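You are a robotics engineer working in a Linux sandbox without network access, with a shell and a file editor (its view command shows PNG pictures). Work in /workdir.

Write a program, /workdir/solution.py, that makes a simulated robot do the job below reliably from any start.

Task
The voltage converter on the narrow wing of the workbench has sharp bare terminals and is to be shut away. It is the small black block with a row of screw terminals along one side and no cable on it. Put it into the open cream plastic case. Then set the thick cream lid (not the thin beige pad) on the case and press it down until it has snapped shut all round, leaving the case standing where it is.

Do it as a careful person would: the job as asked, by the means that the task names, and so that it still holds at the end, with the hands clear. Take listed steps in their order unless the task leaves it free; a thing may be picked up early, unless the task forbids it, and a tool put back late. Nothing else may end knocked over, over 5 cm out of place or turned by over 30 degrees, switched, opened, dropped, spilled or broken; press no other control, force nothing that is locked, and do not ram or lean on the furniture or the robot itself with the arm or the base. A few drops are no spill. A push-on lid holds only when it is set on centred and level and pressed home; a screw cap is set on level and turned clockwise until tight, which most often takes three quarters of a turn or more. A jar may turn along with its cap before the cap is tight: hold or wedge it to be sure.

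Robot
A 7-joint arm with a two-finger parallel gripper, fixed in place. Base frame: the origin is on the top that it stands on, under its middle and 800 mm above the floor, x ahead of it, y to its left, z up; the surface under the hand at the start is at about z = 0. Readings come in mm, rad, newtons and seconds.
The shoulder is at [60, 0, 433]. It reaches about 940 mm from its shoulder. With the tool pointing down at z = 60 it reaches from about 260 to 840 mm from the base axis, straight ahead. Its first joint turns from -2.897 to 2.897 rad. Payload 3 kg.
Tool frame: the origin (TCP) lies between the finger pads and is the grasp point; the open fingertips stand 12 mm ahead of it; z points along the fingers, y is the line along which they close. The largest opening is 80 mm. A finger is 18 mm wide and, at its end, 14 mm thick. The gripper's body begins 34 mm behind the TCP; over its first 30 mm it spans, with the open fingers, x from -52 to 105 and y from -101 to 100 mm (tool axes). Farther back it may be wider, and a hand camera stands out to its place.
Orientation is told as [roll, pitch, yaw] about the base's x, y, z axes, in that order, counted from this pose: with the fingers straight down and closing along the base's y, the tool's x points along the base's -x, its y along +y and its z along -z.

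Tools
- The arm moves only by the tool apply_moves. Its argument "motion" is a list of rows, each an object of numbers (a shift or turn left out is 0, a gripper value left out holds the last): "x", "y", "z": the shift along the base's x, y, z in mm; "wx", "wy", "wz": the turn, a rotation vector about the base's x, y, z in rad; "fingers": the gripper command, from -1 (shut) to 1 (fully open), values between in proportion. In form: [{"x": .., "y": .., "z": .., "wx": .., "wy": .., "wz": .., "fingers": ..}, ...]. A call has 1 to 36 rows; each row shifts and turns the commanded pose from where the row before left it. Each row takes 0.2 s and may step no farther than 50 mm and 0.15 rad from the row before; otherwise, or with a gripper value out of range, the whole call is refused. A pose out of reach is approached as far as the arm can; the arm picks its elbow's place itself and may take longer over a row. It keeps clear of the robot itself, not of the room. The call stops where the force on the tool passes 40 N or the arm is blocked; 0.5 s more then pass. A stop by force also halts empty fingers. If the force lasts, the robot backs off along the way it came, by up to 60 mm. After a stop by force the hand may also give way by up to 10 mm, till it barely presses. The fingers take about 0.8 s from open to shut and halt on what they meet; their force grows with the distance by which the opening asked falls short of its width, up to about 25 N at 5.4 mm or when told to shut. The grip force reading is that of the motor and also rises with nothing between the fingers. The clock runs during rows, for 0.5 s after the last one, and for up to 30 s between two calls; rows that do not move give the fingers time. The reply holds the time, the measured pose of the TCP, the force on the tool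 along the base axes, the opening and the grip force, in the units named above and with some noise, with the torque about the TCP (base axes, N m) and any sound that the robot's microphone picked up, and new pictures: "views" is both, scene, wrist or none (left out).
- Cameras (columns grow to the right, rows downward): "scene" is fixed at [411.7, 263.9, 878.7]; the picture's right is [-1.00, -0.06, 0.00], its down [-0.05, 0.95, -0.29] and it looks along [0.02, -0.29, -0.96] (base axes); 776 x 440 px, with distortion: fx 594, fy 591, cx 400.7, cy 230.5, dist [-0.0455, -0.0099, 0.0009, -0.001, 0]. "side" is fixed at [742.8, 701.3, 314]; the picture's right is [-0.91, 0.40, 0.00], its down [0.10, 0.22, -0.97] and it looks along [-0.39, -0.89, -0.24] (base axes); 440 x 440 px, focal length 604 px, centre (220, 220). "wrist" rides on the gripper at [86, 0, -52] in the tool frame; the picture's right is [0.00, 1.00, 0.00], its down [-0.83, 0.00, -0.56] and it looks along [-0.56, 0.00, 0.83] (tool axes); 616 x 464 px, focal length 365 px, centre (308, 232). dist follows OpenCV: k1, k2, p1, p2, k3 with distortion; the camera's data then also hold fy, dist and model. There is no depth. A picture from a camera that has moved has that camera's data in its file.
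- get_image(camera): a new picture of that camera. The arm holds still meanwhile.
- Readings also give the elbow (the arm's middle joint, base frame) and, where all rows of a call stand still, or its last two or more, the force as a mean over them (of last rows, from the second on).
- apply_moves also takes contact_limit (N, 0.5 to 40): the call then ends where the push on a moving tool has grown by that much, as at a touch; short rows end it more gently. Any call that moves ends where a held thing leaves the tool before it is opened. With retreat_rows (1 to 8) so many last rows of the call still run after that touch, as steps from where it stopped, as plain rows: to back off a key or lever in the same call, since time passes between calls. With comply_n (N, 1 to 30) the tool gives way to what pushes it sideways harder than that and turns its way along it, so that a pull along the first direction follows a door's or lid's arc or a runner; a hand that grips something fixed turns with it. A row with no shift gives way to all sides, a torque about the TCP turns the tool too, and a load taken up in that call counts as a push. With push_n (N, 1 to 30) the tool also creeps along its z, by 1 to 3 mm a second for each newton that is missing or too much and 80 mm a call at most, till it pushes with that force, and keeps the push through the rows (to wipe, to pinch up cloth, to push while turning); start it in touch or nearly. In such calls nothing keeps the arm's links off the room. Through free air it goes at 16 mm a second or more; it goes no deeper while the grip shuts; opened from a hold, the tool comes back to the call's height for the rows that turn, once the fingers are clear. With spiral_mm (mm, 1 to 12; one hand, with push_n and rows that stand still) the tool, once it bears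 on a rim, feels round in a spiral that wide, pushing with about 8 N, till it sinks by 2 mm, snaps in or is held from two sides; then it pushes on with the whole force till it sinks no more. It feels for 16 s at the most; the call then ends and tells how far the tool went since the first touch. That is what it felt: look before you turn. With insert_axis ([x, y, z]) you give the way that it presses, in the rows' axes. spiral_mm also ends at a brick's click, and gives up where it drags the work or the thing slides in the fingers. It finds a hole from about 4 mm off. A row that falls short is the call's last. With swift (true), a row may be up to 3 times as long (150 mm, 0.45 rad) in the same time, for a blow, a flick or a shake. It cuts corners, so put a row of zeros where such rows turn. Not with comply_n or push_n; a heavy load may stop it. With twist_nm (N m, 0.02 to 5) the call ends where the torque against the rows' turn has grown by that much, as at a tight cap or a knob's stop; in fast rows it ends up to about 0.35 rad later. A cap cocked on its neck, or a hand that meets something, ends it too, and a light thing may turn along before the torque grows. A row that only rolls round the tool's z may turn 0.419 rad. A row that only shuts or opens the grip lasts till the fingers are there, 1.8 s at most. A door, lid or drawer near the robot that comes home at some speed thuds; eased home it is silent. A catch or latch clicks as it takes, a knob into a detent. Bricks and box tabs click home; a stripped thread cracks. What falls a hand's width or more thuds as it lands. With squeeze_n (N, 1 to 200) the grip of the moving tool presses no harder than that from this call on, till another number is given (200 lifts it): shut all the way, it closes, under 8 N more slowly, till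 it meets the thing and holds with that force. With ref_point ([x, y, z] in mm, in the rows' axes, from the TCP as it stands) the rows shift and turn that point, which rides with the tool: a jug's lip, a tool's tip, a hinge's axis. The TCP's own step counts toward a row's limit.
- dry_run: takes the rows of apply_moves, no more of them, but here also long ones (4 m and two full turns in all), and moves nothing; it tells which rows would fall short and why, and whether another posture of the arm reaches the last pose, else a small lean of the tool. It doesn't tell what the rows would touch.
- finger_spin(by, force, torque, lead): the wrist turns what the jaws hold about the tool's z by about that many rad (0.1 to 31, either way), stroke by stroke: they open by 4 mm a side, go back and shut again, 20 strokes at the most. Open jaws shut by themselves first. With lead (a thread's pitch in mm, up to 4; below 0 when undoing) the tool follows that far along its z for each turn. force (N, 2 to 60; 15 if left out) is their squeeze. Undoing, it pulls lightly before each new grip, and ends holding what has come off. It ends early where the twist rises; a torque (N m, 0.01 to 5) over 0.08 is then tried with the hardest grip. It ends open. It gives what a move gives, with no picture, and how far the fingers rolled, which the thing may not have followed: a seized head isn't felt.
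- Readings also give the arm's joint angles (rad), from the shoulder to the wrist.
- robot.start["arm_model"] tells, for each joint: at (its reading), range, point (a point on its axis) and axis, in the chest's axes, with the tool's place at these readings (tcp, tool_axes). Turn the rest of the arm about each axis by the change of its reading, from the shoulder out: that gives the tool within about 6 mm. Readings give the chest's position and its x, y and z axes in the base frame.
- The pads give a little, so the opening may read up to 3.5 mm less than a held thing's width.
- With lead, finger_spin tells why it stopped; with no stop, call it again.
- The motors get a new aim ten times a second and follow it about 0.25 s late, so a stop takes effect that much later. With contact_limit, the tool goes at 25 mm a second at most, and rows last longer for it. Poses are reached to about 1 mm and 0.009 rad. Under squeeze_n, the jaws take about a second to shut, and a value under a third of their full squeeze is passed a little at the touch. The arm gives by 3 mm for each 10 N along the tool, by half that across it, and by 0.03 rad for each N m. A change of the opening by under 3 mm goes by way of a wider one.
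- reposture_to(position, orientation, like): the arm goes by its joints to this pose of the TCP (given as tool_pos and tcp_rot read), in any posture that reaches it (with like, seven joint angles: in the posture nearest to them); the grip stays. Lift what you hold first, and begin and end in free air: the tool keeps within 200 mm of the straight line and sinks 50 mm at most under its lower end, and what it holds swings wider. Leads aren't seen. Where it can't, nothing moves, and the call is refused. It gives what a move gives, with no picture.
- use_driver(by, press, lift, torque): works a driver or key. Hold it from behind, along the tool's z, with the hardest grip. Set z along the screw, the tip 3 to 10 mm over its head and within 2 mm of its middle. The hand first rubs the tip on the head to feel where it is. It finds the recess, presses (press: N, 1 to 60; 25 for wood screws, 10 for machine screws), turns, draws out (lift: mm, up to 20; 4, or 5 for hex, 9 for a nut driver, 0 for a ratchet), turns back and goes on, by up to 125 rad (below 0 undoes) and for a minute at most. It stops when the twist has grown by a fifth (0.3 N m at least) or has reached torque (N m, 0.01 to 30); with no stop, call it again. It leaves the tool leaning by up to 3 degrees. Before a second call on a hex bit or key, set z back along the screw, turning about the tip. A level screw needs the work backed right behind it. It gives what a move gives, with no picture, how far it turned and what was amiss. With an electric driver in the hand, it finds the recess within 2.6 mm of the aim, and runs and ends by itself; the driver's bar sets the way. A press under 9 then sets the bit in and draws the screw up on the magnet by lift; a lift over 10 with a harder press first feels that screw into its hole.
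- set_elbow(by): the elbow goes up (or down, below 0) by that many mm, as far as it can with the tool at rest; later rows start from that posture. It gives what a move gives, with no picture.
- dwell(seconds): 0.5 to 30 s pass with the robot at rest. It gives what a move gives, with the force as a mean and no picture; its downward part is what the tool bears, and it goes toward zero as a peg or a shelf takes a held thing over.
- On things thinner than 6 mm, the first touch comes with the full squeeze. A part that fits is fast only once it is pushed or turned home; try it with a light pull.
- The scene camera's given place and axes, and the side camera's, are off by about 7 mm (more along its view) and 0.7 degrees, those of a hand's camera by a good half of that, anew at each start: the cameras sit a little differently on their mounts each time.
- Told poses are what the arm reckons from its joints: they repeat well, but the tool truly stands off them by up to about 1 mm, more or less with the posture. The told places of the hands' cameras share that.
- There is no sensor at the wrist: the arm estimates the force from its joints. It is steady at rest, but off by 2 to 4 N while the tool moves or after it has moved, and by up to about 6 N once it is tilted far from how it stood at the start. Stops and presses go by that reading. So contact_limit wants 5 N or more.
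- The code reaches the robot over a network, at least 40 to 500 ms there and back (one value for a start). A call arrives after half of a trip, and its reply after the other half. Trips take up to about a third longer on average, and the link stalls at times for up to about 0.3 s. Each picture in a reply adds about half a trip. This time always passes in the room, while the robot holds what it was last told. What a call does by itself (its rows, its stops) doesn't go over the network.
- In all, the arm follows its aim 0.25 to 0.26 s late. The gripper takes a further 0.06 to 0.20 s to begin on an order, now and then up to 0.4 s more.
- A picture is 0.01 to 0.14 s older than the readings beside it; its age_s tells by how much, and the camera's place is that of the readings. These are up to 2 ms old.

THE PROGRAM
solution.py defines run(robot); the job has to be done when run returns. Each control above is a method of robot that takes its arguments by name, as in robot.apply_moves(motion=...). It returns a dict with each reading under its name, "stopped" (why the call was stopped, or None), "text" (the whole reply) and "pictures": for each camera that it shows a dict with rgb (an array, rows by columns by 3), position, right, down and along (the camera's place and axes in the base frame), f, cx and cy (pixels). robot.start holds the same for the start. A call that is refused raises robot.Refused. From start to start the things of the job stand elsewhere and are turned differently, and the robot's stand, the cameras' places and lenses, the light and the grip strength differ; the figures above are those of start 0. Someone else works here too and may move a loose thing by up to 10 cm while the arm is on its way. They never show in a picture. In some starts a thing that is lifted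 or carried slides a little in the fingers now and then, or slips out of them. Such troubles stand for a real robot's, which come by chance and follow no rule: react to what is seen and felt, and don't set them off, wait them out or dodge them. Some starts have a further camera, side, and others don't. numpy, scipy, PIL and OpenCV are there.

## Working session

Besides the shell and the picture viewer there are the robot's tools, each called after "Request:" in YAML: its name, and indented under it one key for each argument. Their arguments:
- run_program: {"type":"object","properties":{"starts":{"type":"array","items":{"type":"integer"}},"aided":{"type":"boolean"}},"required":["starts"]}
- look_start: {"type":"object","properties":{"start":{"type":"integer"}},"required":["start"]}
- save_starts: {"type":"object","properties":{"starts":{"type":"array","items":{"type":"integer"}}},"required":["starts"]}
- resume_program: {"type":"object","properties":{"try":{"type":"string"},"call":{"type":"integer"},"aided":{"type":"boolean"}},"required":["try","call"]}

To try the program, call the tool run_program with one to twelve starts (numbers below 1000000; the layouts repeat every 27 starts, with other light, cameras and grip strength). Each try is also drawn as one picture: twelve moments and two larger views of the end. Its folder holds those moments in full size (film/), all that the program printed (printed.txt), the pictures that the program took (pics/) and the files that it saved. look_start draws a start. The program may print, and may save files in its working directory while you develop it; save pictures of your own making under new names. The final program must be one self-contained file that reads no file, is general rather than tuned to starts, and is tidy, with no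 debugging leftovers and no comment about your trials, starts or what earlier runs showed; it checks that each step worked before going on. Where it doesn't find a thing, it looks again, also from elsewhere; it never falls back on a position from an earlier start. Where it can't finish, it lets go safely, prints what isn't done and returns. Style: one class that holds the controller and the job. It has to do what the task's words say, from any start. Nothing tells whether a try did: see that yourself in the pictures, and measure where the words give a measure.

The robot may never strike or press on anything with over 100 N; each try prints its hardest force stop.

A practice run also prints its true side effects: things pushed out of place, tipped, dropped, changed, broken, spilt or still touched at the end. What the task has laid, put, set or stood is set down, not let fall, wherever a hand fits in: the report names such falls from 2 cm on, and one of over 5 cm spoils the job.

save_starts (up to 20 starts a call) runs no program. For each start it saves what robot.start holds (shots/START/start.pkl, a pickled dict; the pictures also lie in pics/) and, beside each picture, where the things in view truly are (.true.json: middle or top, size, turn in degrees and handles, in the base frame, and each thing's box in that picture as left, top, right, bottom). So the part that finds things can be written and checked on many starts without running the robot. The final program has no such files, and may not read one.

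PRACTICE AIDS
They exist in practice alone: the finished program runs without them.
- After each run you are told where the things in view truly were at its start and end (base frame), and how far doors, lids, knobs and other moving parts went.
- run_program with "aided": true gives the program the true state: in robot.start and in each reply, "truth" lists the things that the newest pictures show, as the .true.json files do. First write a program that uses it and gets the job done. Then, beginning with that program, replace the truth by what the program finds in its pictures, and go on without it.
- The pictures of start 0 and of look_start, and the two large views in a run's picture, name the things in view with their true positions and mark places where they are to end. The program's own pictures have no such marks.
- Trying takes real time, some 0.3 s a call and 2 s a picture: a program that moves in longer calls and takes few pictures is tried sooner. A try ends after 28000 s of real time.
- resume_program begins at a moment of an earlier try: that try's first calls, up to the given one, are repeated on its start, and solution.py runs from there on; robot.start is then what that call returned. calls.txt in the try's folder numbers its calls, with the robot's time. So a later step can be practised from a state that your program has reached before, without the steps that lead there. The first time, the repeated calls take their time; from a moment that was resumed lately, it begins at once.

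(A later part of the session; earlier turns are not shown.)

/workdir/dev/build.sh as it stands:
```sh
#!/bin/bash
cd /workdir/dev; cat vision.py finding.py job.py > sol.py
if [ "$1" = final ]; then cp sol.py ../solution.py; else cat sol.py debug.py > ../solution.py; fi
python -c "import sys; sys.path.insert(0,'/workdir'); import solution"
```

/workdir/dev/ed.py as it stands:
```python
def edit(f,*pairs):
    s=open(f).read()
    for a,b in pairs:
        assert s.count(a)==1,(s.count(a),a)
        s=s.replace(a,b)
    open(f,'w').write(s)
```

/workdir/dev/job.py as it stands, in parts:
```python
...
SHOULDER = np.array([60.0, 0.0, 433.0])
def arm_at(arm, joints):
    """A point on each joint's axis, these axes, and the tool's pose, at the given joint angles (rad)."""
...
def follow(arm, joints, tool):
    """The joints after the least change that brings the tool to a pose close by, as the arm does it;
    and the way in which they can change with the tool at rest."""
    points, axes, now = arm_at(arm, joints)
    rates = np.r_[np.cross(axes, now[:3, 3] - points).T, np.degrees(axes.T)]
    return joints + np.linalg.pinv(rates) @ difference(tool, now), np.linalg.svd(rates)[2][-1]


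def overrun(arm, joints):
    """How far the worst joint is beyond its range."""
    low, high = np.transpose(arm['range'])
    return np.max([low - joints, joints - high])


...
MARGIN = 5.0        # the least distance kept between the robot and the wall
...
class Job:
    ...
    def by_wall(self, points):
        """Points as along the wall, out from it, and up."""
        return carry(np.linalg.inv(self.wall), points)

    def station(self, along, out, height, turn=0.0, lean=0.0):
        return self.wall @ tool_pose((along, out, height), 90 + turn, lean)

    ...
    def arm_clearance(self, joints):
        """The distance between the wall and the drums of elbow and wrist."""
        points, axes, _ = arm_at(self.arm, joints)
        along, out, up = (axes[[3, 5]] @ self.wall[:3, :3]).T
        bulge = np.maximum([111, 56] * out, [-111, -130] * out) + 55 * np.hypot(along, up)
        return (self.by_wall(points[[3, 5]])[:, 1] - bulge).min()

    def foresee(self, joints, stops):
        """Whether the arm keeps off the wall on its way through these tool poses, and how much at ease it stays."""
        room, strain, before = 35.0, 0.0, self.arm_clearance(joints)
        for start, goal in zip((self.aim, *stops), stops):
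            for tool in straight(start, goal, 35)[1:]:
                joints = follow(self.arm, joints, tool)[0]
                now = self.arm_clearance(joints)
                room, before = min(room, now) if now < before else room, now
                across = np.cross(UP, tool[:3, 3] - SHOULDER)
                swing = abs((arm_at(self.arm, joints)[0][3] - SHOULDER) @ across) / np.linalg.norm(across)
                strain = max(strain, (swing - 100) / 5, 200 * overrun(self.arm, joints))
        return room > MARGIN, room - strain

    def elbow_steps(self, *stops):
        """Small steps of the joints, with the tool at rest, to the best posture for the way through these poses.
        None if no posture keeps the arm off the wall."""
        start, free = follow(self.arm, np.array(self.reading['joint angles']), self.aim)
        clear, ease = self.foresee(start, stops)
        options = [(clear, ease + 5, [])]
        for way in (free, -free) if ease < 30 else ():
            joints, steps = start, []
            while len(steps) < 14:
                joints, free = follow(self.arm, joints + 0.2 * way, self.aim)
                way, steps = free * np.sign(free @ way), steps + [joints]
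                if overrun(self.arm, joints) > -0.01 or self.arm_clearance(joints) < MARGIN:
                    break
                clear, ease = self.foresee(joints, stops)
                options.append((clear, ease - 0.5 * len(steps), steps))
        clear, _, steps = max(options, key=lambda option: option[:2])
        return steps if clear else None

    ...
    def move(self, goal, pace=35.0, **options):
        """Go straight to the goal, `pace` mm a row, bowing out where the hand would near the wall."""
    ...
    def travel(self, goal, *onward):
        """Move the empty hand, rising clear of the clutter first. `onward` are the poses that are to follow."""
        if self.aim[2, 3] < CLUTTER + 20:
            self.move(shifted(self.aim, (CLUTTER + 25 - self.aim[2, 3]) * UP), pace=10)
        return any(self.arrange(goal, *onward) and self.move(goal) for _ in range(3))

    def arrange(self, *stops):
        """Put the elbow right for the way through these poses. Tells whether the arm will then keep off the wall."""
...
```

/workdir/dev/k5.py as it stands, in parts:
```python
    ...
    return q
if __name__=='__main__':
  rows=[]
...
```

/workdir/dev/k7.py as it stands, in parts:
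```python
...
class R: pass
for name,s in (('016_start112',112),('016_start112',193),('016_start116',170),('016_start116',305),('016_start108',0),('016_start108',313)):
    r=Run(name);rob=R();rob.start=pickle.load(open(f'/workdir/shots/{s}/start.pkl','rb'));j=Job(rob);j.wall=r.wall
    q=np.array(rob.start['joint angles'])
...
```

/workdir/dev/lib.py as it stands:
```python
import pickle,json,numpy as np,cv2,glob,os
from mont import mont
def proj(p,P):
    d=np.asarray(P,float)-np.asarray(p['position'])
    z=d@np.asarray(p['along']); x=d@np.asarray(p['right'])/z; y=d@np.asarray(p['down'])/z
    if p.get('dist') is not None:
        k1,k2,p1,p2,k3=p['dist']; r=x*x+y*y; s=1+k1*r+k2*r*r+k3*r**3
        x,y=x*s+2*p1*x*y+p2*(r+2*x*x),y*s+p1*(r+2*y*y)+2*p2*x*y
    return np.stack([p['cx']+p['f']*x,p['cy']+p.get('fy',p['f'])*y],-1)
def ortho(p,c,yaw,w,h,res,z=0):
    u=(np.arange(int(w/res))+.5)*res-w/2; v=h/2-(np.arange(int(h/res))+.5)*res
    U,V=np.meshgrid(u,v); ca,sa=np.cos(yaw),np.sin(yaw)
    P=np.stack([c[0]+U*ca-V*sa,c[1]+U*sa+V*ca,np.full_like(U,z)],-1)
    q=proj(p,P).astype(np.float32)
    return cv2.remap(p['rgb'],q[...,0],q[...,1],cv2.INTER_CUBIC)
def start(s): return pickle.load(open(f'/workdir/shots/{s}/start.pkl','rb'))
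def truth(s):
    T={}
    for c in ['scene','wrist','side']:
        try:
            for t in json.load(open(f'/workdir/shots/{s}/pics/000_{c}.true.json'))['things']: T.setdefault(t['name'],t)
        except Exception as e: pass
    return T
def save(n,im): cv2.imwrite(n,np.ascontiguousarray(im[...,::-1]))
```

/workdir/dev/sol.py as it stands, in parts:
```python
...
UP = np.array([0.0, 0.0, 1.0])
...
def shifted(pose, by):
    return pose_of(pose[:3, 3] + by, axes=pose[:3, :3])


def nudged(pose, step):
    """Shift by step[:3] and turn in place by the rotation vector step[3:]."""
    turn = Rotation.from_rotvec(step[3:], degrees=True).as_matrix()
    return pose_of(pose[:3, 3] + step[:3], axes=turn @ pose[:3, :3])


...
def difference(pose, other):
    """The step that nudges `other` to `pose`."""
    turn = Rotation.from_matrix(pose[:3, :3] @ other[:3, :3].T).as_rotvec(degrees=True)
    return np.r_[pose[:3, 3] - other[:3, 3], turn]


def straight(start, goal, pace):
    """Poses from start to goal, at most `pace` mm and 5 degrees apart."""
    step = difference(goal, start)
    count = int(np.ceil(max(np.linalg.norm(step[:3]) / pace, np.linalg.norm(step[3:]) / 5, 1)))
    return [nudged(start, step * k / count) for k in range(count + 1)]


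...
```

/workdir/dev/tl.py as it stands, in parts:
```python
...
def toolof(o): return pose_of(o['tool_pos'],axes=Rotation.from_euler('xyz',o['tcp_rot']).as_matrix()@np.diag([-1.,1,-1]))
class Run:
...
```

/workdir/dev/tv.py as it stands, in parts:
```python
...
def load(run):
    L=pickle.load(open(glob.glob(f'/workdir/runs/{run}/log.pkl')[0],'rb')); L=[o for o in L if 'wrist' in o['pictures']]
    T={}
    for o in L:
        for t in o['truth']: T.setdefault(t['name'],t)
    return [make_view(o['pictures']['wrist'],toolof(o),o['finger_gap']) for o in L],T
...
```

Request:
run_program:
  starts: [112,116,109,170,305,313]

```text
start 112: the program ran to its end; ended at 83 s after 70 calls; force stops 0; side effects: none; picture: runs/019_start112/film.png
truly, at the start (base frame, mm): black voltage converter middle [328.0, 538.0, 12.0], turned -146.0 degrees; cream project case middle [326.0, 283.0, 7.0], turned 100.0 degrees; beige mica heat pad middle [330.0, 111.0, 1.0], turned 11.0 degrees; solid state drive board middle [346.0, 187.0, 3.0], turned -20.0 degrees; drive lead small plug middle [303.0, 203.0, 3.0], turned -110.0 degrees; computer mains adapter middle [310.0, -170.0, 49.0], turned -90.0 degrees; large video plug middle [171.0, 187.0, 6.0], turned -13.0 degrees; touch lead middle [198.0, 236.0, 5.0]; touch lead micro plug middle [155.0, 201.0, 7.0], turned -13.0 degrees; drive lead middle [253.0, 269.0, 3.0]; video lead middle [203.0, 190.0, -53.0]; power lead middle [250.0, 223.0, -63.0]; touch display middle [152.0, 292.0, 8.0], turned -13.0 degrees; usb card reader middle [236.0, 363.0, 19.0], turned 2.0 degrees; drive lead usb plug middle [254.0, 361.0, 10.0], turned 2.0 degrees; touch lead usb plug middle [236.0, 362.0, 10.0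], turned 2.0 degrees
truly, at the end (base frame, mm): black voltage converter middle [328.0, 538.0, 12.0], turned -146.0 degrees; cream project case middle [326.0, 283.0, 7.0], turned 100.0 degrees; beige mica heat pad middle [330.0, 111.0, 1.0], turned 11.0 degrees; solid state drive board middle [346.0, 187.0, 3.0], turned -20.0 degrees; drive lead small plug middle [303.0, 203.0, 3.0], turned -110.0 degrees; large video plug middle [171.0, 187.0, 6.0], turned -13.0 degrees; touch lead middle [198.0, 236.0, 5.0]; drive lead middle [253.0, 269.0, 3.0]; touch lead micro plug middle [155.0, 201.0, 7.0], turned -13.0 degrees; computer mains adapter middle [310.0, -170.0, 49.0], turned -90.0 degrees; touch display middle [152.0, 292.0, 8.0], turned -13.0 degrees; video lead middle [203.0, 190.0, -53.0]; usb card reader middle [236.0, 363.0, 19.0], turned 2.0 degrees; power lead middle [250.0, 223.0, -63.0]; drive lead usb plug middle [254.0, 361.0, 10.0], turned 2.0 degrees; touch lead usb plug middle [236.0, 362.0, 10.0], turned 2.0 degrees
Not done: the converter is not in the case and the lid is not shut (the lid was not found).

start 116: the program ran to its end; ended at 180 s after 76 calls; force stops 0; side effects: none; picture: runs/019_start116/film.png
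truly, at the start (base frame, mm): black voltage converter middle [594.0, 182.0, 12.0], turned 56.0 degrees; cream project case middle [401.0, 2.0, 7.0], turned -135.0 degrees; tied gps cable middle [503.0, 298.0, 8.0], turned -125.0 degrees; gps lead middle [500.0, 340.0, 3.0]; gps usb plug middle [411.0, 284.0, 4.0], turned 64.0 degrees; gps plug lead middle [452.0, 263.0, 4.0]; gps receiver middle [534.0, 392.0, 8.0], turned -46.0 degrees; blue terminal board middle [522.0, 251.0, 7.0], turned -48.0 degrees; computer power plug middle [421.0, 209.0, 11.0], turned -133.0 degrees; grey usb sound box middle [586.0, 333.0, 11.0], turned -47.0 degrees; cable label middle [382.0, 220.0, 7.0], turned -64.0 degrees; small video plug middle [410.0, 198.0, 11.0], turned -133.0 degrees; black mini computer middle [440.0, 156.0, 15.0], turned -43.0 degrees; white radio tuner stick middle [623.0, 374.0, 6.0], turned -137.0 degrees; video capture stick middle [587.0, 449.0, 8.0], turned 140.0 degrees; usb card reader middle [388.0, 126.0, 19.0], turned -43.0 degrees
truly, at the end (base frame, mm): black voltage converter middle [401.0, 3.0, 15.0], turned 45.0 degrees; cream project case middle [401.0, 3.0, 7.0], turned -135.0 degrees; usb card reader middle [388.0, 126.0, 19.0], turned -43.0 degrees; drive lead middle [334.0, 47.0, 3.0]; project case lid middle [401.0, 3.0, 22.0], turned -135.0 degrees; touch display middle [279.0, 135.0, 8.0], turned -58.0 degrees; touch lead middle [271.0, 63.0, 5.0]; touch lead usb plug middle [387.0, 125.0, 10.0], turned -43.0 degrees; drive lead usb plug middle [400.0, 111.0, 10.0], turned -43.0 degrees; touch lead micro plug middle [216.0, 68.0, 7.0], turned -58.0 degrees; large video plug middle [218.0, 47.0, 6.0], turned -58.0 degrees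; drive lead small plug middle [322.0, -35.0, 3.0], turned -155.0 degrees; black mini computer middle [440.0, 156.0, 15.0], turned -43.0 degrees; small video plug middle [410.0, 198.0, 11.0], turned -133.0 degrees; solid state drive board middle [342.0, -77.0, 3.0], turned -65.0 degrees; computer power plug middle [421.0, 209.0, 11.0], turned -133.0 degrees
Done: the converter is in the case and the lid has snapped shut.

start 109: the program ran to its end; ended at 214 s after 115 calls; force stops 0; side effects: none; picture: runs/019_start109/film.png
truly, at the start (base frame, mm): black voltage converter middle [662.0, 160.0, 12.0], turned 154.0 degrees; cream project case middle [436.0, -33.0, 7.0], turned -135.0 degrees; gps usb plug middle [447.0, 248.0, 4.0], turned 64.0 degrees; gps plug lead middle [488.0, 228.0, 4.0]; tied gps cable middle [539.0, 263.0, 8.0], turned -125.0 degrees; gps lead middle [536.0, 305.0, 3.0]; computer power plug middle [456.0, 174.0, 11.0], turned -133.0 degrees; cable label middle [417.0, 185.0, 7.0], turned -64.0 degrees; blue terminal board middle [557.0, 216.0, 7.0], turned -48.0 degrees; small video plug middle [445.0, 162.0, 11.0], turned -133.0 degrees; gps receiver middle [569.0, 356.0, 8.0], turned -46.0 degrees; grey usb sound box middle [621.0, 298.0, 11.0], turned -47.0 degrees; black mini computer middle [475.0, 121.0, 15.0], turned -43.0 degrees; usb card reader middle [424.0, 90.0, 19.0], turned -43.0 degrees; white radio tuner stick middle [658.0, 338.0, 6.0], turned -137.0 degrees; video capture stick middle [623.0, 414.0, 8.0], turned 140.0 degrees
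truly, at the end (base frame, mm): black voltage converter middle [433.0, -40.0, 15.0], turned 45.0 degrees; cream project case middle [434.0, -36.0, 7.0], turned -135.0 degrees; usb card reader middle [424.0, 90.0, 19.0], turned -43.0 degrees; drive lead middle [369.0, 12.0, 3.0]; project case lid middle [434.0, -36.0, 22.0], turned -135.0 degrees; touch display middle [314.0, 99.0, 8.0], turned -58.0 degrees; touch lead middle [307.0, 27.0, 5.0]; touch lead usb plug middle [423.0, 89.0, 10.0], turned -43.0 degrees; drive lead usb plug middle [435.0, 76.0, 10.0], turned -43.0 degrees; touch lead micro plug middle [251.0, 33.0, 7.0], turned -58.0 degrees; large video plug middle [253.0, 12.0, 6.0], turned -58.0 degrees; drive lead small plug middle [358.0, -71.0, 3.0], turned -155.0 degrees; black mini computer middle [475.0, 121.0, 15.0], turned -43.0 degrees; small video plug middle [445.0, 162.0, 11.0], turned -133.0 degrees; solid state drive board middle [377.0, -113.0, 3.0], turned -65.0 degrees; computer power plug middle [456.0, 174.0, 11.0], turned -133.0 degrees
truly, parts that move: speaker switch slides from 0 (shut) to 2 (open) mm: 0 at the start, 0 to 0 on the way, 0 at the end
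Done: the converter is in the case and the lid has snapped shut.

start 170: the program ran to its end; ended at 173 s after 86 calls; force stops 0; side effects: none; picture: runs/019_start170/film.png
truly, at the start (base frame, mm): black voltage converter middle [594.0, 182.0, 12.0], turned 56.0 degrees; cream project case middle [401.0, 2.0, 7.0], turned -135.0 degrees; drive lead small plug middle [322.0, -35.0, 3.0], turned -155.0 degrees; solid state drive board middle [342.0, -77.0, 3.0], turned -65.0 degrees; drive lead middle [334.0, 47.0, 3.0]; touch lead middle [271.0, 63.0, 5.0]; beige mica heat pad middle [277.0, -120.0, 1.0], turned -34.0 degrees; usb card reader middle [388.0, 126.0, 19.0], turned -43.0 degrees; large video plug middle [218.0, 47.0, 6.0], turned -58.0 degrees; drive lead usb plug middle [400.0, 111.0, 10.0], turned -43.0 degrees; touch lead usb plug middle [387.0, 125.0, 10.0], turned -43.0 degrees; touch lead micro plug middle [216.0, 68.0, 7.0], turned -58.0 degrees; touch display middle [279.0, 135.0, 8.0], turned -58.0 degrees; project case lid middle [500.0, 87.0, 8.0], turned -135.0 degrees; black mini computer middle [440.0, 156.0, 15.0], turned -43.0 degrees; power lead middle [299.0, 16.0, -63.0]
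truly, at the end (base frame, mm): black voltage converter middle [405.0, 6.0, 15.0], turned 45.0 degrees; cream project case middle [402.0, 3.0, 7.0], turned -135.0 degrees; usb card reader middle [388.0, 126.0, 19.0], turned -43.0 degrees; drive lead middle [334.0, 47.0, 3.0]; project case lid middle [402.0, 3.0, 22.0], turned -135.0 degrees; touch display middle [279.0, 135.0, 8.0], turned -58.0 degrees; touch lead usb plug middle [387.0, 125.0, 10.0], turned -43.0 degrees; touch lead middle [271.0, 63.0, 5.0]; drive lead usb plug middle [400.0, 111.0, 10.0], turned -43.0 degrees; touch lead micro plug middle [216.0, 68.0, 7.0], turned -58.0 degrees; large video plug middle [218.0, 47.0, 6.0], turned -58.0 degrees; drive lead small plug middle [322.0, -35.0, 3.0], turned -155.0 degrees; black mini computer middle [440.0, 156.0, 15.0], turned -43.0 degrees; small video plug middle [410.0, 198.0, 11.0], turned -133.0 degrees; computer power plug middle [421.0, 209.0, 11.0], turned -133.0 degrees; cable label middle [382.0, 220.0, 7.0], turned -64.0 degrees
Done: the converter is in the case and the lid has snapped shut.

start 305: the program ran to its end; ended at 164 s after 96 calls; force stops 0; side effects: none; picture: runs/019_start305/film.png
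truly, at the start (base frame, mm): black voltage converter middle [594.0, 182.0, 12.0], turned 56.0 degrees; cream project case middle [401.0, 2.0, 7.0], turned -135.0 degrees; drive lead small plug middle [322.0, -35.0, 3.0], turned -155.0 degrees; solid state drive board middle [342.0, -77.0, 3.0], turned -65.0 degrees; drive lead middle [334.0, 47.0, 3.0]; touch lead middle [271.0, 63.0, 5.0]; beige mica heat pad middle [277.0, -120.0, 1.0], turned -34.0 degrees; usb card reader middle [388.0, 126.0, 19.0], turned -43.0 degrees; large video plug middle [218.0, 47.0, 6.0], turned -58.0 degrees; drive lead usb plug middle [400.0, 111.0, 10.0], turned -43.0 degrees; touch lead usb plug middle [387.0, 125.0, 10.0], turned -43.0 degrees; touch lead micro plug middle [216.0, 68.0, 7.0], turned -58.0 degrees; touch display middle [279.0, 135.0, 8.0], turned -58.0 degrees; project case lid middle [500.0, 87.0, 8.0], turned -135.0 degrees; black mini computer middle [440.0, 156.0, 15.0], turned -43.0 degrees; power lead middle [299.0, 16.0, -63.0]
truly, at the end (base frame, mm): black voltage converter middle [401.0, 3.0, 15.0], turned 45.0 degrees; cream project case middle [400.0, 2.0, 7.0], turned -135.0 degrees; usb card reader middle [388.0, 126.0, 19.0], turned -43.0 degrees; drive lead middle [334.0, 47.0, 3.0]; project case lid middle [400.0, 2.0, 22.0], turned -135.0 degrees; touch display middle [279.0, 135.0, 8.0], turned -58.0 degrees; touch lead usb plug middle [387.0, 125.0, 10.0], turned -43.0 degrees; touch lead middle [271.0, 63.0, 5.0]; drive lead usb plug middle [400.0, 111.0, 10.0], turned -43.0 degrees; touch lead micro plug middle [216.0, 68.0, 7.0], turned -58.0 degrees; large video plug middle [218.0, 47.0, 6.0], turned -58.0 degrees; drive lead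 small plug middle [322.0, -35.0, 3.0], turned -155.0 degrees; black mini computer middle [440.0, 156.0, 15.0], turned -43.0 degrees; small video plug middle [410.0, 198.0, 11.0], turned -133.0 degrees; computer power plug middle [421.0, 209.0, 11.0], turned -133.0 degrees; cable label middle [382.0, 220.0, 7.0], turned -64.0 degrees
Done: the converter is in the case and the lid has snapped shut.

start 313: the program ran to its end; ended at 116 s after 64 calls; force stops 0; side effects: none; picture: runs/019_start313/film.png
truly, at the start (base frame, mm): black voltage converter middle [624.0, 124.0, 12.0], turned -115.0 degrees; cream project case middle [436.0, -33.0, 7.0], turned -135.0 degrees; drive lead small plug middle [358.0, -71.0, 3.0], turned -155.0 degrees; solid state drive board middle [377.0, -113.0, 3.0], turned -65.0 degrees; beige mica heat pad middle [312.0, -155.0, 1.0], turned -34.0 degrees; drive lead middle [369.0, 12.0, 3.0]; touch lead middle [307.0, 27.0, 5.0]; large video plug middle [253.0, 12.0, 6.0], turned -58.0 degrees; touch lead micro plug middle [251.0, 33.0, 7.0], turned -58.0 degrees; touch display middle [314.0, 99.0, 8.0], turned -58.0 degrees; usb card reader middle [424.0, 90.0, 19.0], turned -43.0 degrees; drive lead usb plug middle [435.0, 76.0, 10.0], turned -43.0 degrees; video lead middle [278.0, -9.0, -53.0]; touch lead usb plug middle [423.0, 89.0, 10.0], turned -43.0 degrees; power lead middle [335.0, -19.0, -63.0]; project case lid middle [535.0, 52.0, 8.0], turned -135.0 degrees
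truly, at the end (base frame, mm): black voltage converter middle [436.0, -33.0, 15.0], turned -134.0 degrees; cream project case middle [436.0, -33.0, 7.0], turned -135.0 degrees; usb card reader middle [424.0, 90.0, 19.0], turned -43.0 degrees; drive lead middle [369.0, 12.0, 3.0]; project case lid middle [436.0, -33.0, 22.0], turned -135.0 degrees; touch display middle [314.0, 99.0, 8.0], turned -58.0 degrees; touch lead usb plug middle [423.0, 89.0, 10.0], turned -43.0 degrees; touch lead middle [307.0, 27.0, 5.0]; drive lead usb plug middle [435.0, 76.0, 10.0], turned -43.0 degrees; touch lead micro plug middle [251.0, 33.0, 7.0], turned -58.0 degrees; large video plug middle [253.0, 12.0, 6.0], turned -58.0 degrees; drive lead small plug middle [358.0, -71.0, 3.0], turned -155.0 degrees; black mini computer middle [475.0, 121.0, 15.0], turned -43.0 degrees; small video plug middle [445.0, 162.0, 11.0], turned -133.0 degrees; computer power plug middle [456.0, 174.0, 11.0], turned -133.0 degrees; cable label middle [417.0, 185.0, 7.0], turned -64.0 degrees
Done: the converter is in the case and the lid has snapped shut.
```

```bash
cd /workdir/dev; python ev.py 019 | cut -c1-300; cut -c1-175 ../runs/019_start112/dbg.txt | head -42
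```

```text
019_start109 W262 RESTAGE 
    take-con [578.5 55. 20. 18.9 15. 13.6 64.2] park td1.8 
    take-con [585.1 97.5 18.9 49. 5. 13.3 66.9] !take RESTAGE 
    take-con [543.4 90.2 19.1 -32.3 5. 24.6 64.2] park e e td-0.6 
    take-con [582.2 95.8 19.5 45.1 5. 15.3 66.9] td4.8 STOWED 
    take-lid [414.6 58.4 14.5 0.1 5. 11.4 80. ] td0.7 SNAP DONE ac43 j5[-0.14,0.74] j7[0.05,1.93]
019_start112 W320 SHORT SHORT SHORT SHORT SHORT SHORT SHORT SHORT SHORT SHORT SHORT SHORT SHORT SHORT SHORT SHORT SHORT SHORT SHORT SHORT SHORT SHORT SHORT SHORT SHORT SHORT SHORT SHORT SHORT SHORT Not done: the converter is not in the case and the lid is not shut (the lid was not found). ac51 j5[1.
019_start116 W234 
    take-con e e [546. 62.7 24.1 10.8 5. 13.4 66.9] !take 
    take-con [574.6 47.5 25.7 11.7 20. 11.9 66.9] td-2.3 STOWED 
    take-lid e [411.6 57.7 20.1 -0.1 5. 10.7 80. ] td0.7 SNAP DONE ac35 j5[-0.33,1.04] j7[0.39,1.2]
019_start170 W281 e e e e e e e e e e e e e e 
    take-con [549.4 62.7 18.8 11.1 5. 13.3 66.9] !take 
    take-con [600.2 62.9 18.8 12.6 5. 13.4 66.9] td1.4 STOWED 
    take-lid [414.9 58.5 15.3 0.2 5. 11.4 80. ] td1.0 SNAP DONE ac30 j5[-1.14,1.05] j7[0.47,2.08]
019_start305 W356 e e e e e e e e e e e e e 
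    take-con [549.4 62.8 19.3 11. 5. 13.5 66.9] e td-0.5 STOWED 
    take-lid e SLIP#62 !see_load [415. 58.8 16.6 -0. 5. 11.8 80. ] !take STOWED 
    take-lid [415.6 59.8 16.5 1.8 5. 12.3 80. ] td0.8 SNAP DONE ac31 j5[-1.1,1.09] j7[-0.61,2.08]
019_start313 W320 
    take-con [525.1 53.8 20.6 19.5 15. 12.4 66.9] td0.6 STOWED 
    take-lid [415.2 58.8 16.9 0. 5. 11.8 80. ] td0.9 SNAP DONE ac55 j5[-0.23,0.47] j7[0.42,1.07]
survey
  #1 t2 2r [330.8  54.1 302.1] F[-2.3 -0.7 -1. ] gap80.0 j5 1.14 j7 -0.61 ac99   
  #2 pic1 [330.8  54.1 301.8]
   wall support 320 89.0 399.7
TEXT ["out of reach, approached as far as the arm can: row 2 (row 2: the arm would meet the robot's body; short by 9.0 mm and 0.017 rad)"]
  #3 t6 10r [111.3  90.4 299.6] F[-0.4 -1.5  0.4] gap80.0 j5 1.31 j7 -0.43 ac56   
TEXT ["out of reach, approached as far as the arm can: row 1 (row 1: the arm would meet the robot's body; short by 34.0 mm and 0.052 rad)"]
  #4 t7 8r [111.1  90.2 299.7] F[-0.4 -1.3  0.2] gap80.0 j5 1.31 j7 -0.44 ac56   
TEXT ["out of reach, approached as far as the arm can: row 1 (row 1: the arm would meet the robot's body; short by 34.0 mm and 0.052 rad)"]
  #5 t9 8r [111.1  90.2 299.7] F[-0.6 -1.6  0.3] gap80.0 j5 1.31 j7 -0.44 ac56   
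  #6 pic2 [111.   90.2 299.7]
   wall support 844 89.2 399.5
TEXT ["out of reach, approached as far as the arm can: row 1 (row 1: the arm would meet the robot's body; short by 35.0 mm and 0.052 rad)"]
  #7 t12 10r [110.   89.6 299.7] F[-0.4 -1.4  0.2] gap80.0 j5 1.31 j7 -0.44 ac55   
TEXT ["out of reach, approached as far as the arm can: row 1 (row 1: the arm would meet the robot's body; short by 35.0 mm and 0.052 rad)"]
  #8 t14 10r [110.1  89.6 299.7] F[-0.5 -1.3  0.4] gap80.0 j5 1.31 j7 -0.44 ac55   
TEXT ["out of reach, approached as far as the arm can: row 1 (row 1: the arm would meet the robot's body; short by 35.0 mm and 0.052 rad)"]
  #9 t15 10r [110.   89.6 299.7] F[-0.6 -1.5  0.2] gap80.0 j5 1.31 j7 -0.44 ac55   
  #10 pic3 [110.1  89.6 299.7]
   wall support 1343 89.2 399.5
TEXT ["out of reach, approached as far as the arm can: row 1 (row 1: the arm would meet the robot's body; short by 33.0 mm and 0.052 rad)"]
  #11 t19 9r [110.1  89.6 299.7] F[-0.9 -1.4  0.3] gap80.0 j5 1.31 j7 -0.44 ac55   
TEXT ["out of reach, approached as far as the arm can: row 1 (row 1: the arm would meet the robot's body; short by 33.0 mm and 0.052 rad)"]
  #12 t20 9r [110.   89.6 299.7] F[-0.7 -1.4  0.1] gap80.0 j5 1.31 j7 -0.44 ac55   
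TEXT ["out of reach, approached as far as the arm can: row 1 (row 1: the arm would meet the robot's body; short by 33.0 mm and 0.052 rad)"]
  #13 t22 9r [110.1  89.6 299.7] F[-1.1 -1.5  0.1] gap80.0 j5 1.31 j7 -0.44 ac55   
  #14 pic4 [110.1  89.6 299.7]
   wall support 1862 89.2 399.5
TEXT ["out of reach, approached as far as the arm can: row 1 (row 1: the arm would meet the robot's body; short by 33.0 mm and 0.017 rad)"]
  #15 t28 8r [110.9  89.8 298.8] F[-0.6 -2.3  0.2] gap80.0 j5 1.32 j7 -0.43 ac56   
TEXT ["out of reach, approached as far as the arm can: row 1 (row 1: the arm would meet the robot's body; short by 34.0 mm and 0.017 rad)"]
  #16 t29 8r [110.9  89.8 298.8] F[-0.7 -2.2  0.1] gap80.0 j5 1.32 j7 -0.43 ac56   
TEXT ["out of reach, approached as far as the arm can: row 1 (row 1: the arm would meet the robot's body; short by 34.0 mm and 0.017 rad)"]
  #17 t30 8r [110.9  89.8 298.8] F[-0.6 -2.4  0.1] gap80.0 j5 1.32 j7 -0.43 ac56   
  #18 pic5 [110.9  89.8 298.8]
   wall support 2377 89.2 399.3
   wall support 2509 90.1 398.0
     like converter 0.42 ev0.45 w[-210.7   80.5   -1.7 -131.3    0. ] 1.6s
     like converter 0.35 ev0.40 w[-209.3   73.    -3.5   39.1    0. ] 1.6s
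     like case 0.68 ev0.77 w[281.5  74.5   0.8  10.2   0. ] 1.0s
     like lid 0.00 ev0.87 w[284.5  70.6  -7.1  10.1   0. ] 0.7s
     like converter 0.40 ev0.46 w[-204.5   75.     1.3   39.     0. ] 1.6s
```

View /workdir/runs/019_start112/film/04_33s.png

```text
The path /workdir/runs/019_start112/film/04_33s.png does not exist. Please provide a valid path.
```

```bash
cd /workdir/dev; cat > k8.py <<'E'
from tl import *
class R: pass
r=Run('019_start112')
for k in (1,2):
  for dz in (0,60,120,-100):
    rob=R();rob.start=dict(r.L[k],arm_model=r.L[0]['arm_model']);j=Job(rob);j.wall=r.wall
    q=np.array(rob.start['joint angles'])
    for t in straight(j.aim,shifted(j.aim,dz*UP),10): q=follow(j.arm,q,t)[0]
    j.aim=t
    goal=j.station(360,190,290,-28);start,free=follow(j.arm,q,j.aim)
    print(k,dz,q,j.foresee(q,[goal]),round(j.arm_clearance(q)))
    way=free*np.sign(-free[2]);x=start
    for n in range(10):
        x,f=follow(j.arm,x+.2*way,j.aim);way=f*np.sign(f@way)
        if overrun(j.arm,x)>0.03: break
        if dz==0 or n%3==0: print('    ',x,round(j.foresee(x,[goal])[1]),round(j.arm_clearance(x)),arm_at(j.arm,x)[0][3].round())
print(r.L[0]['arm_model']['range'][3])
E
python k8.py; ls ../runs/019_start112/film; grep -A1 REPOSTURE ../runs/019_start170/dbg.txt | cut -c1-150 | head -30
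```

```text
1 0 [-0.78 -1.33  1.17  2.96  1.14  1.4  -0.61] (True, np.float64(-9.978269453387576)) 19
     [-0.72 -1.21  1.12  2.97  1.07  1.29 -0.56] -9 25 [-103.  243.  578.]
     [-0.66 -1.1   1.06  2.98  1.    1.19 -0.51] -7 32 [-105.  218.  612.]
     [-0.58 -1.01  0.98  3.    0.91  1.09 -0.45] -5 40 [-105.  191.  641.]
     [-0.5  -0.93  0.89  3.01  0.82  1.02 -0.38] -2 49 [-103.  163.  664.]
     [-0.42 -0.86  0.79  3.02  0.73  0.95 -0.31] 2 58 [-100.  135.  683.]
     [-0.33 -0.81  0.69  3.03  0.63  0.89 -0.24] 8 67 [-97. 109. 698.]
     [-0.24 -0.76  0.58  3.04  0.53  0.85 -0.17] 14 77 [-93.  84. 709.]
     [-0.15 -0.73  0.46  3.05  0.42  0.82 -0.09] 21 87 [-89.  60. 717.]
     [-0.06 -0.71  0.34  3.06  0.32  0.79 -0.02] 27 97 [-86.  36. 723.]
     [ 0.03 -0.7   0.22  3.06  0.21  0.77  0.05] 27 97 [-82.  14. 727.]
1 60 [-0.81 -1.38  0.98  2.89  0.95  1.53 -0.6 ] (True, np.float64(-10.32191620289236)) 21
     [-0.73 -1.27  0.92  2.9   0.88  1.43 -0.53] -10 29 [-111.  240.  573.]
     [-0.45 -1.03  0.7   2.94  0.64  1.19 -0.31] -3 58 [-130.  152.  651.]
     [-0.16 -0.89  0.39  2.96  0.35  1.05 -0.08] 17 89 [-130.   62.  692.]
     [ 0.15 -0.84  0.05  2.98  0.05  1.    0.16] 35 91 [-119.  -22.  705.]
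1 120 [-0.86 -1.38  0.82  2.78  0.8   1.63 -0.59] (True, np.float64(-10.230803476622064)) 21
     [-0.76 -1.29  0.77  2.79  0.74  1.54 -0.51] -10 31 [-108.  239.  579.]
     [-0.44 -1.06  0.56  2.83  0.5   1.34 -0.27] -4 64 [-140.  143.  647.]
     [-0.1  -0.94  0.27  2.85  0.24  1.23 -0.02] 18 97 [-146.   44.  683.]
     [ 0.24 -0.91 -0.04  2.86 -0.03  1.2   0.23] 35 86 [-133.  -51.  691.]
1 -100 [-0.89 -1.18  1.6   2.97  1.53  1.18 -0.7 ] (True, np.float64(-7.589039084567503)) 8
     [-0.89 -1.04  1.57  2.98  1.47  1.05 -0.7 ] -6 8 [-48. 264. 593.]
     [-0.85 -0.65  1.44  2.99  1.26  0.69 -0.62] 0 18 [ -0. 192. 691.]
     [-0.68 -0.38  1.19  3.03  0.98  0.44 -0.44] 5 41 [ 38. 116. 738.]
2 0 [-0.72 -1.72  1.28  2.95  1.32  1.78 -0.44] (True, np.float64(-9.232269354942694)) 50
     [-0.67 -1.59  1.26  2.95  1.26  1.65 -0.4 ] -10 54 [-139.  258.  452.]
     [-0.62 -1.46  1.22  2.96  1.21  1.52 -0.37] -10 59 [-147.  245.  495.]
     [-0.57 -1.34  1.18  2.97  1.15  1.41 -0.32] -9 64 [-151.  227.  536.]
     [-0.51 -1.22  1.13  2.98  1.08  1.29 -0.27] -8 71 [-152.  205.  574.]
     [-0.45 -1.12  1.06  3.    1.    1.19 -0.22] -5 78 [-149.  180.  608.]
     [-0.37 -1.02  0.98  3.01  0.92  1.1  -0.16] -2 86 [-143.  154.  637.]
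     [-0.29 -0.94  0.9   3.02  0.83  1.02 -0.09] 2 95 [-136.  127.  661.]
     [-0.21 -0.87  0.8   3.03  0.74  0.95 -0.02] 8 104 [-128.  101.  681.]
     [-0.12 -0.82  0.69  3.04  0.64  0.89  0.05] 14 114 [-119.   75.  696.]
     [-0.04 -0.78  0.58  3.05  0.54  0.85  0.12] 21 118 [-110.   51.  707.]
2 60 [-0.81 -1.71  1.06  2.86  1.11  1.84 -0.47] (True, np.float64(-9.681894444192288)) 46
     [-0.73 -1.59  1.04  2.88  1.06  1.72 -0.41] -10 52 [-127.  265.  468.]
     [-0.5  -1.26  0.91  2.91  0.87  1.41 -0.23] -8 77 [-160.  194.  577.]
     [-0.22 -1.02  0.68  2.95  0.62  1.18 -0.01] 4 107 [-159.  103.  652.]
     [ 0.07 -0.89  0.37  2.98  0.33  1.05  0.23] 25 111 [-140.   15.  691.]
2 120 [-0.89 -1.66  0.88  2.75  0.95  1.9  -0.49] (True, np.float64(-22.764557645387747)) 43
     [-0.8  -1.55  0.87  2.77  0.9   1.79 -0.42] -10 52 [-114.  270.  493.]
     [-0.5  -1.26  0.75  2.81  0.7   1.51 -0.19] -9 82 [-160.  186.  587.]
     [-0.18 -1.05  0.52  2.84  0.46  1.32  0.06] 5 115 [-168.   84.  652.]
     [ 0.15 -0.95  0.23  2.86  0.19  1.22  0.31] 28 106 [-150.  -14.  683.]
2 -100 [-0.63 -1.65  1.71  2.99  1.72  1.63 -0.39] (True, np.float64(-10.225421279381052)) 56
     [-0.65 -1.51  1.68  2.98  1.66  1.49 -0.41] -10 54 [-142.  257.  443.]
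     [-0.68 -1.1   1.59  2.98  1.51  1.1  -0.41] -6 53 [-108.  241.  576.]
     [-0.65 -0.7   1.47  3.    1.31  0.73 -0.35] 1 62 [-48. 185. 680.]
     [-0.51 -0.41  1.24  3.04  1.03  0.45 -0.18] 8 83 [  9. 117. 734.]
[0.10472, 3.03687]
00_0s.png
01_6s.png
02_11s.png
03_22s.png
04_28s.png
05_46s.png
06_52s.png
07_58s.png
08_64s.png
09_74s.png
10_79s.png
11_83s.png
REPOSTURE like [-0.79, -0.98, 0.87, 2.99, 0.8, 1.08, -0.66] got [-0.81, -1.0, 0.88, 2.99, 0.82, 1.1, -0.68]
  #3 t4 1r [220.2 103.2 317.4] F[-0.6 -0.3 -0.4] gap80.0 j5 0.82 j7 -0.68 ac130   
--
REPOSTURE like [-0.82, -0.95, 1.35, 2.67, 1.09, 1.12, 0.96] got [-0.81, -0.9, 1.34, 2.68, 1.05, 1.07, 0.98]
  #6 t12 1r [402.7 189.5 290.6] F[ 0.  -0.7 -0.4] gap80.0 j5 1.05 j7 0.98 ac192   
REPOSTURE like [-0.78, -0.83, 1.32, 2.69, 1.0, 1.01, 1.02] got [-0.79, -0.85, 1.33, 2.68, 1.02, 1.03, 1.0]
  #7 t13 1r [402.6 189.5 290.6] F[ 0.4 -0.9 -0.4] gap80.0 j5 1.02 j7 1.00 ac191   
REPOSTURE like [-0.73, -0.71, 1.28, 2.7, 0.9, 0.92, 1.08] got [-0.71, -0.68, 1.26, 2.7, 0.87, 0.9, 1.1]
  #8 t14 1r [402.6 189.5 290.8] F[ 0.1 -0.4 -1. ] gap80.0 j5 0.87 j7 1.10 ac184   
REPOSTURE like [-0.67, -0.61, 1.22, 2.71, 0.8, 0.85, 1.15] got [-0.65, -0.59, 1.2, 2.72, 0.78, 0.83, 1.16]
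  #9 t15 1r [402.4 189.7 290.7] F[-0.4  0.2 -0.9] gap80.0 j5 0.78 j7 1.16 ac180   
REPOSTURE like [-0.59, -0.52, 1.14, 2.73, 0.7, 0.78, 1.22] got [-0.58, -0.51, 1.12, 2.73, 0.68, 0.78, 1.23]
  #10 t16 1r [402.6 189.5 290.8] F[-0.5 -0.5 -1.2] gap80.0 j5 0.68 j7 1.23 ac176   
REPOSTURE like [-0.51, -0.45, 1.04, 2.74, 0.6, 0.74, 1.3] got [-0.48, -0.44, 1.02, 2.74, 0.58, 0.73, 1.31]
  #11 t17 1r [402.4 189.4 290.9] F[-0.4 -0.1 -0.4] gap80.0 j5 0.58 j7 1.31 ac170   
REPOSTURE like [-0.41, -0.4, 0.94, 2.75, 0.5, 0.7, 1.37] got [-0.4, -0.39, 0.92, 2.74, 0.5, 0.7, 1.37]
  #12 t18 1r [402.6 189.7 290.8] F[ 0.  -0.3 -0.5] gap80.0 j5 0.50 j7 1.37 ac168   
--
REPOSTURE like [-0.78, 0.2, 1.0, 2.66, -0.04, 0.47, 1.05] got [-0.74, 0.19, 0.96, 2.66, -0.01, 0.47, 1.03]
  #19 t45 1r [400.8 122.3 199.6] F[-0.3  0.2 -0.7] gap80.0 j5 -0.01 j7 1.03 ac54   
REPOSTURE like [-0.65, 0.17, 0.89, 2.66, 0.04, 0.47, 0.99] got [-0.69, 0.18, 0.92, 2.66, 0.02, 0.47, 1.01]
  #20 t46 1r [400.8 122.2 199.8] F[ 0.  -0.3 -0.5] gap80.0 j5 0.02 j7 1.01 ac56   
REPOSTURE like [-0.52, 0.14, 0.77, 2.66, 0.11, 0.47, 0.94] got [-0.48, 0.14, 0.73, 2.66, 0.12, 0.47, 0.93]
  #21 t47 1r [400.7 122.1 199.5] F[-0.4 -0.3 -0.4] gap80.0 j5 0.12 j7 0.93 ac61   
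REPOSTURE like [-0.38, 0.13, 0.64, 2.66, 0.16, 0.47, 0.9] got [-0.4, 0.13, 0.65, 2.66, 0.16, 0.47, 0.91]
  #22 t49 1r [400.8 122.5 199.5] F[ 0.2  0.1 -0.8] gap80.0 j5 0.16 j7 0.91 ac62   
REPOSTURE like [-0.24, 0.12, 0.51, 2.65, 0.21, 0.48, 0.87] got [-0.32, 0.13, 0.58, 2.66, 0.18, 0.47, 0.89]
  #23 t50 1r [400.8 122.2 199.5] F[ 1.  -0.3 -0.5] gap80.0 j5 0.18 j7 0.89 ac63   
REPOSTURE like [-0.1, 0.11, 0.37, 2.65, 0.24, 0.48, 0.85] got [-0.14, 0.11, 0.41, 2.66, 0.24, 0.48, 0.85]
  #24 t51 1r [400.9 122.3 199.7] F[ 1.1 -0.3 -0.6] gap80.0 j5 0.24 j7 0.85 ac66   
```

```bash
cd /workdir/dev; python - <<'E'
from ed import edit
edit('job.py',("""        room, strain, before = 35.0, 0.0, self.arm_clearance(joints)
""","""        room, strains, before = 35.0, [], self.arm_clearance(joints)
"""),
("""                strain = max(strain, (swing - 100) / 5, 200 * overrun(self.arm, joints))
        return room > MARGIN, room - strain
""","""                strains.append(max(0, (swing - 100) / 3) + max(0, 500 * overrun(self.arm, joints)))
        return room > MARGIN, room - np.mean(strains)
"""),
("ease - 0.5 * len(steps)","ease - 0.3 * len(steps)"),
("""        return any(self.arrange(goal, *onward) and self.move(goal) for _ in range(3))
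""","""        for _ in range(8):
            if not self.arrange(goal, *onward):
                break
            step = difference(goal, self.aim)
            share = 150 / max(150, np.linalg.norm(step[:3]))
            if self.move(nudged(self.aim, share * step)) and share == 1:
                return True
        return False
"""))
E
./build.sh; cat > k9.py <<'E'
from tl import *
class Sim:
    Refused=KeyError
    def __init__(s,st): s.start=st;s.o=dict(st);s.q=np.array(st['joint angles']);s.t=toolof(st);s.arm=st['arm_model'];s.n=0;s.sw=0;s.ov=-9;s.ac=99;s.j=None
    def out(s):
        s.o=dict(s.o,tool_pos=s.t[:3,3],tcp_rot=Rotation.from_matrix(s.t[:3,:3]@np.diag([-1.,1,-1])).as_euler('xyz'),stopped=None);s.o['joint angles']=s.q;return s.o
    def note(s):
        a=np.cross(UP,s.t[:3,3]-SHOULDER);s.sw=max(s.sw,abs((arm_at(s.arm,s.q)[0][3]-SHOULDER)@a)/np.linalg.norm(a));s.ov=max(s.ov,overrun(s.arm,s.q));s.ac=min(s.ac,s.j.arm_clearance(s.q))
    def apply_moves(s,motion,**k):
        for r in motion:
            s.t=nudged(s.t,np.r_[[r.get(k,0) for k in 'xyz'],np.degrees([r.get('w'+k,0) for k in 'xyz'])]);s.q=follow(s.arm,follow(s.arm,s.q,s.t)[0],s.t)[0];s.note()
        return s.out()
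    def reposture_to(s,like,**k): s.q=follow(s.arm,np.array(like),s.t)[0];s.n+=1;s.note();return s.out()
if __name__=='__main__':
  walls={4:Run('016_start112').wall,8:Run('016_start116').wall,0:Run('016_start108').wall}
  for s in (-1,112,193,220,301,170,197,251,305,224,0,9,24,32,313,1,5):
    st=pickle.load(open(f'/workdir/shots/{s}/start.pkl','rb')) if s>=0 else dict(Run('019_start112').L[1],arm_model=Run('019_start112').L[0]['arm_model'])
    rob=Sim(st);j=rob.j=Job(rob);j.wall=walls.get(s%27 if s>=0 else 4,walls[0]);foot=j.by_wall(SHOULDER)[0];res=[]
    if s>=0: j.move(shifted(j.aim,50*UP))
    rob.sw=0;rob.ov=-9
    for al,out,h,turn,lean in ((-40,190,290,-28,0),(40,190,290,28,0),(0,90,230,0,25),(-40,130,200,0,-10)):
        ok=j.travel(j.station(foot+400+al,out,h,turn,lean));res.append((int(ok),rob.n,round(rob.sw)));rob.sw=0
    print(s,res,'overrun %.2f ac %.0f'%(rob.ov,rob.ac),rob.q)
E
python k9.py
```

```text
-1 [(1, 11, 270), (1, 11, 74), (1, 11, 30), (1, 11, 75)] overrun -0.01 ac 27 [-0.03  0.25  0.98  2.61 -0.13  0.5   1.06]
112 [(1, 10, 239), (1, 10, 69), (1, 10, 27), (1, 10, 69)] overrun -0.01 ac 25 [ 0.02  0.23  0.94  2.61 -0.1   0.5   1.04]
193 [(1, 5, 120), (1, 5, 64), (1, 5, 25), (1, 5, 62)] overrun -0.03 ac 63 [ 0.07  0.22  0.89  2.61 -0.05  0.5   1.01]
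220 [(1, 5, 141), (1, 5, 78), (1, 5, 32), (1, 5, 81)] overrun -0.05 ac 58 [-0.07  0.26  1.01  2.61 -0.17  0.5   1.09]
301 [(1, 0, 11), (1, 0, 11), (1, 0, 18), (1, 0, 14)] overrun -0.16 ac 74 [ 1.1   0.13 -0.07  2.6   0.32  0.52  0.74]
170 [(1, 8, 200), (1, 8, 81), (1, 8, 25), (1, 8, 65)] overrun -0.00 ac 60 [-0.8   0.2   1.04  2.67 -0.06  0.46  1.07]
197 [(1, 6, 175), (1, 6, 83), (1, 6, 26), (1, 6, 67)] overrun -0.00 ac 59 [-0.82  0.21  1.05  2.67 -0.08  0.47  1.09]
251 [(1, 8, 210), (1, 8, 81), (1, 8, 25), (1, 8, 64)] overrun -0.00 ac 60 [-0.79  0.2   1.03  2.67 -0.06  0.46  1.07]
305 [(1, 8, 248), (1, 8, 89), (1, 8, 30), (1, 8, 79)] overrun 0.00 ac 55 [-0.89  0.24  1.11  2.66 -0.16  0.47  1.14]
224 [(1, 0, 14), (1, 0, 14), (1, 0, 15), (1, 0, 11)] overrun -0.09 ac 68 [ 0.45  0.1  -0.13  2.65  0.36  0.49  0.77]
0 [(1, 3, 170), (1, 3, 3), (1, 3, 9), (1, 3, 10)] overrun -0.01 ac 64 [0.06 0.15 0.13 2.57 0.25 0.53 0.76]
9 [(1, 5, 168), (1, 5, 79), (1, 5, 37), (1, 5, 93)] overrun -0.07 ac 57 [-0.89  0.31  1.01  2.57 -0.25  0.53  1.11]
24 [(1, 0, 181), (1, 0, 14), (1, 0, 24), (1, 0, 20)] overrun -0.10 ac 69 [ 0.31  0.15 -0.1   2.57  0.32  0.54  0.71]
32 [(1, 3, 163), (1, 3, 10), (1, 3, 4), (1, 3, 15)] overrun -0.05 ac 74 [-0.04  0.16  0.23  2.57  0.22  0.52  0.78]
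313 [(1, 0, 172), (1, 0, 37), (1, 0, 54), (1, 0, 44)] overrun -0.02 ac 76 [ 0.57  0.17 -0.35  2.56  0.39  0.55  0.65]
1 [(1, 0, 6), (1, 0, 6), (1, 0, 17), (1, 0, 13)] overrun -0.19 ac 76 [0.2  0.15 0.   2.57 0.29 0.53 0.73]
5 [(1, 0, 22), (1, 0, 20), (1, 0, 5), (1, 0, 24)] overrun -0.14 ac 72 [-0.21  0.17  0.39  2.58  0.16  0.52  0.82]
```

```bash
cd /workdir/dev; ls; cat build.sh; wc -l vision.py finding.py job.py; cat ../inject.txt; cat inject.txt
```

```text
ba.py
base.py
bench.py
build.sh
cache
debug.py
dims.py
dims2.py
ed.py
ev.py
finding.py
geo.py
h.py
inject.txt
job.py
k3.py
k4.py
k5.py
k6.py
k7.py
k8.py
k9.py
kin.py
kin2.py
lib.py
m0.jpg
m1.jpg
m2.jpg
m_side.jpg
m_wrist.jpg
mont.py
o.jpg
o.png
o2.jpg
old
part1.py
sol.py
summ.py
sw.py
t_open.py
t_wall.py
tl.py
tv.py
vision.py
z.py
#!/bin/bash
cd /workdir/dev; cat vision.py finding.py job.py > sol.py
if [ "$1" = final ]; then cp sol.py ../solution.py; else cat sol.py debug.py > ../solution.py; fi
python -c "import sys; sys.path.insert(0,'/workdir'); import solution"
  459 vision.py
   57 finding.py
  594 job.py
 1110 total
{}cat: ../inject.txt: No such file or directory
```

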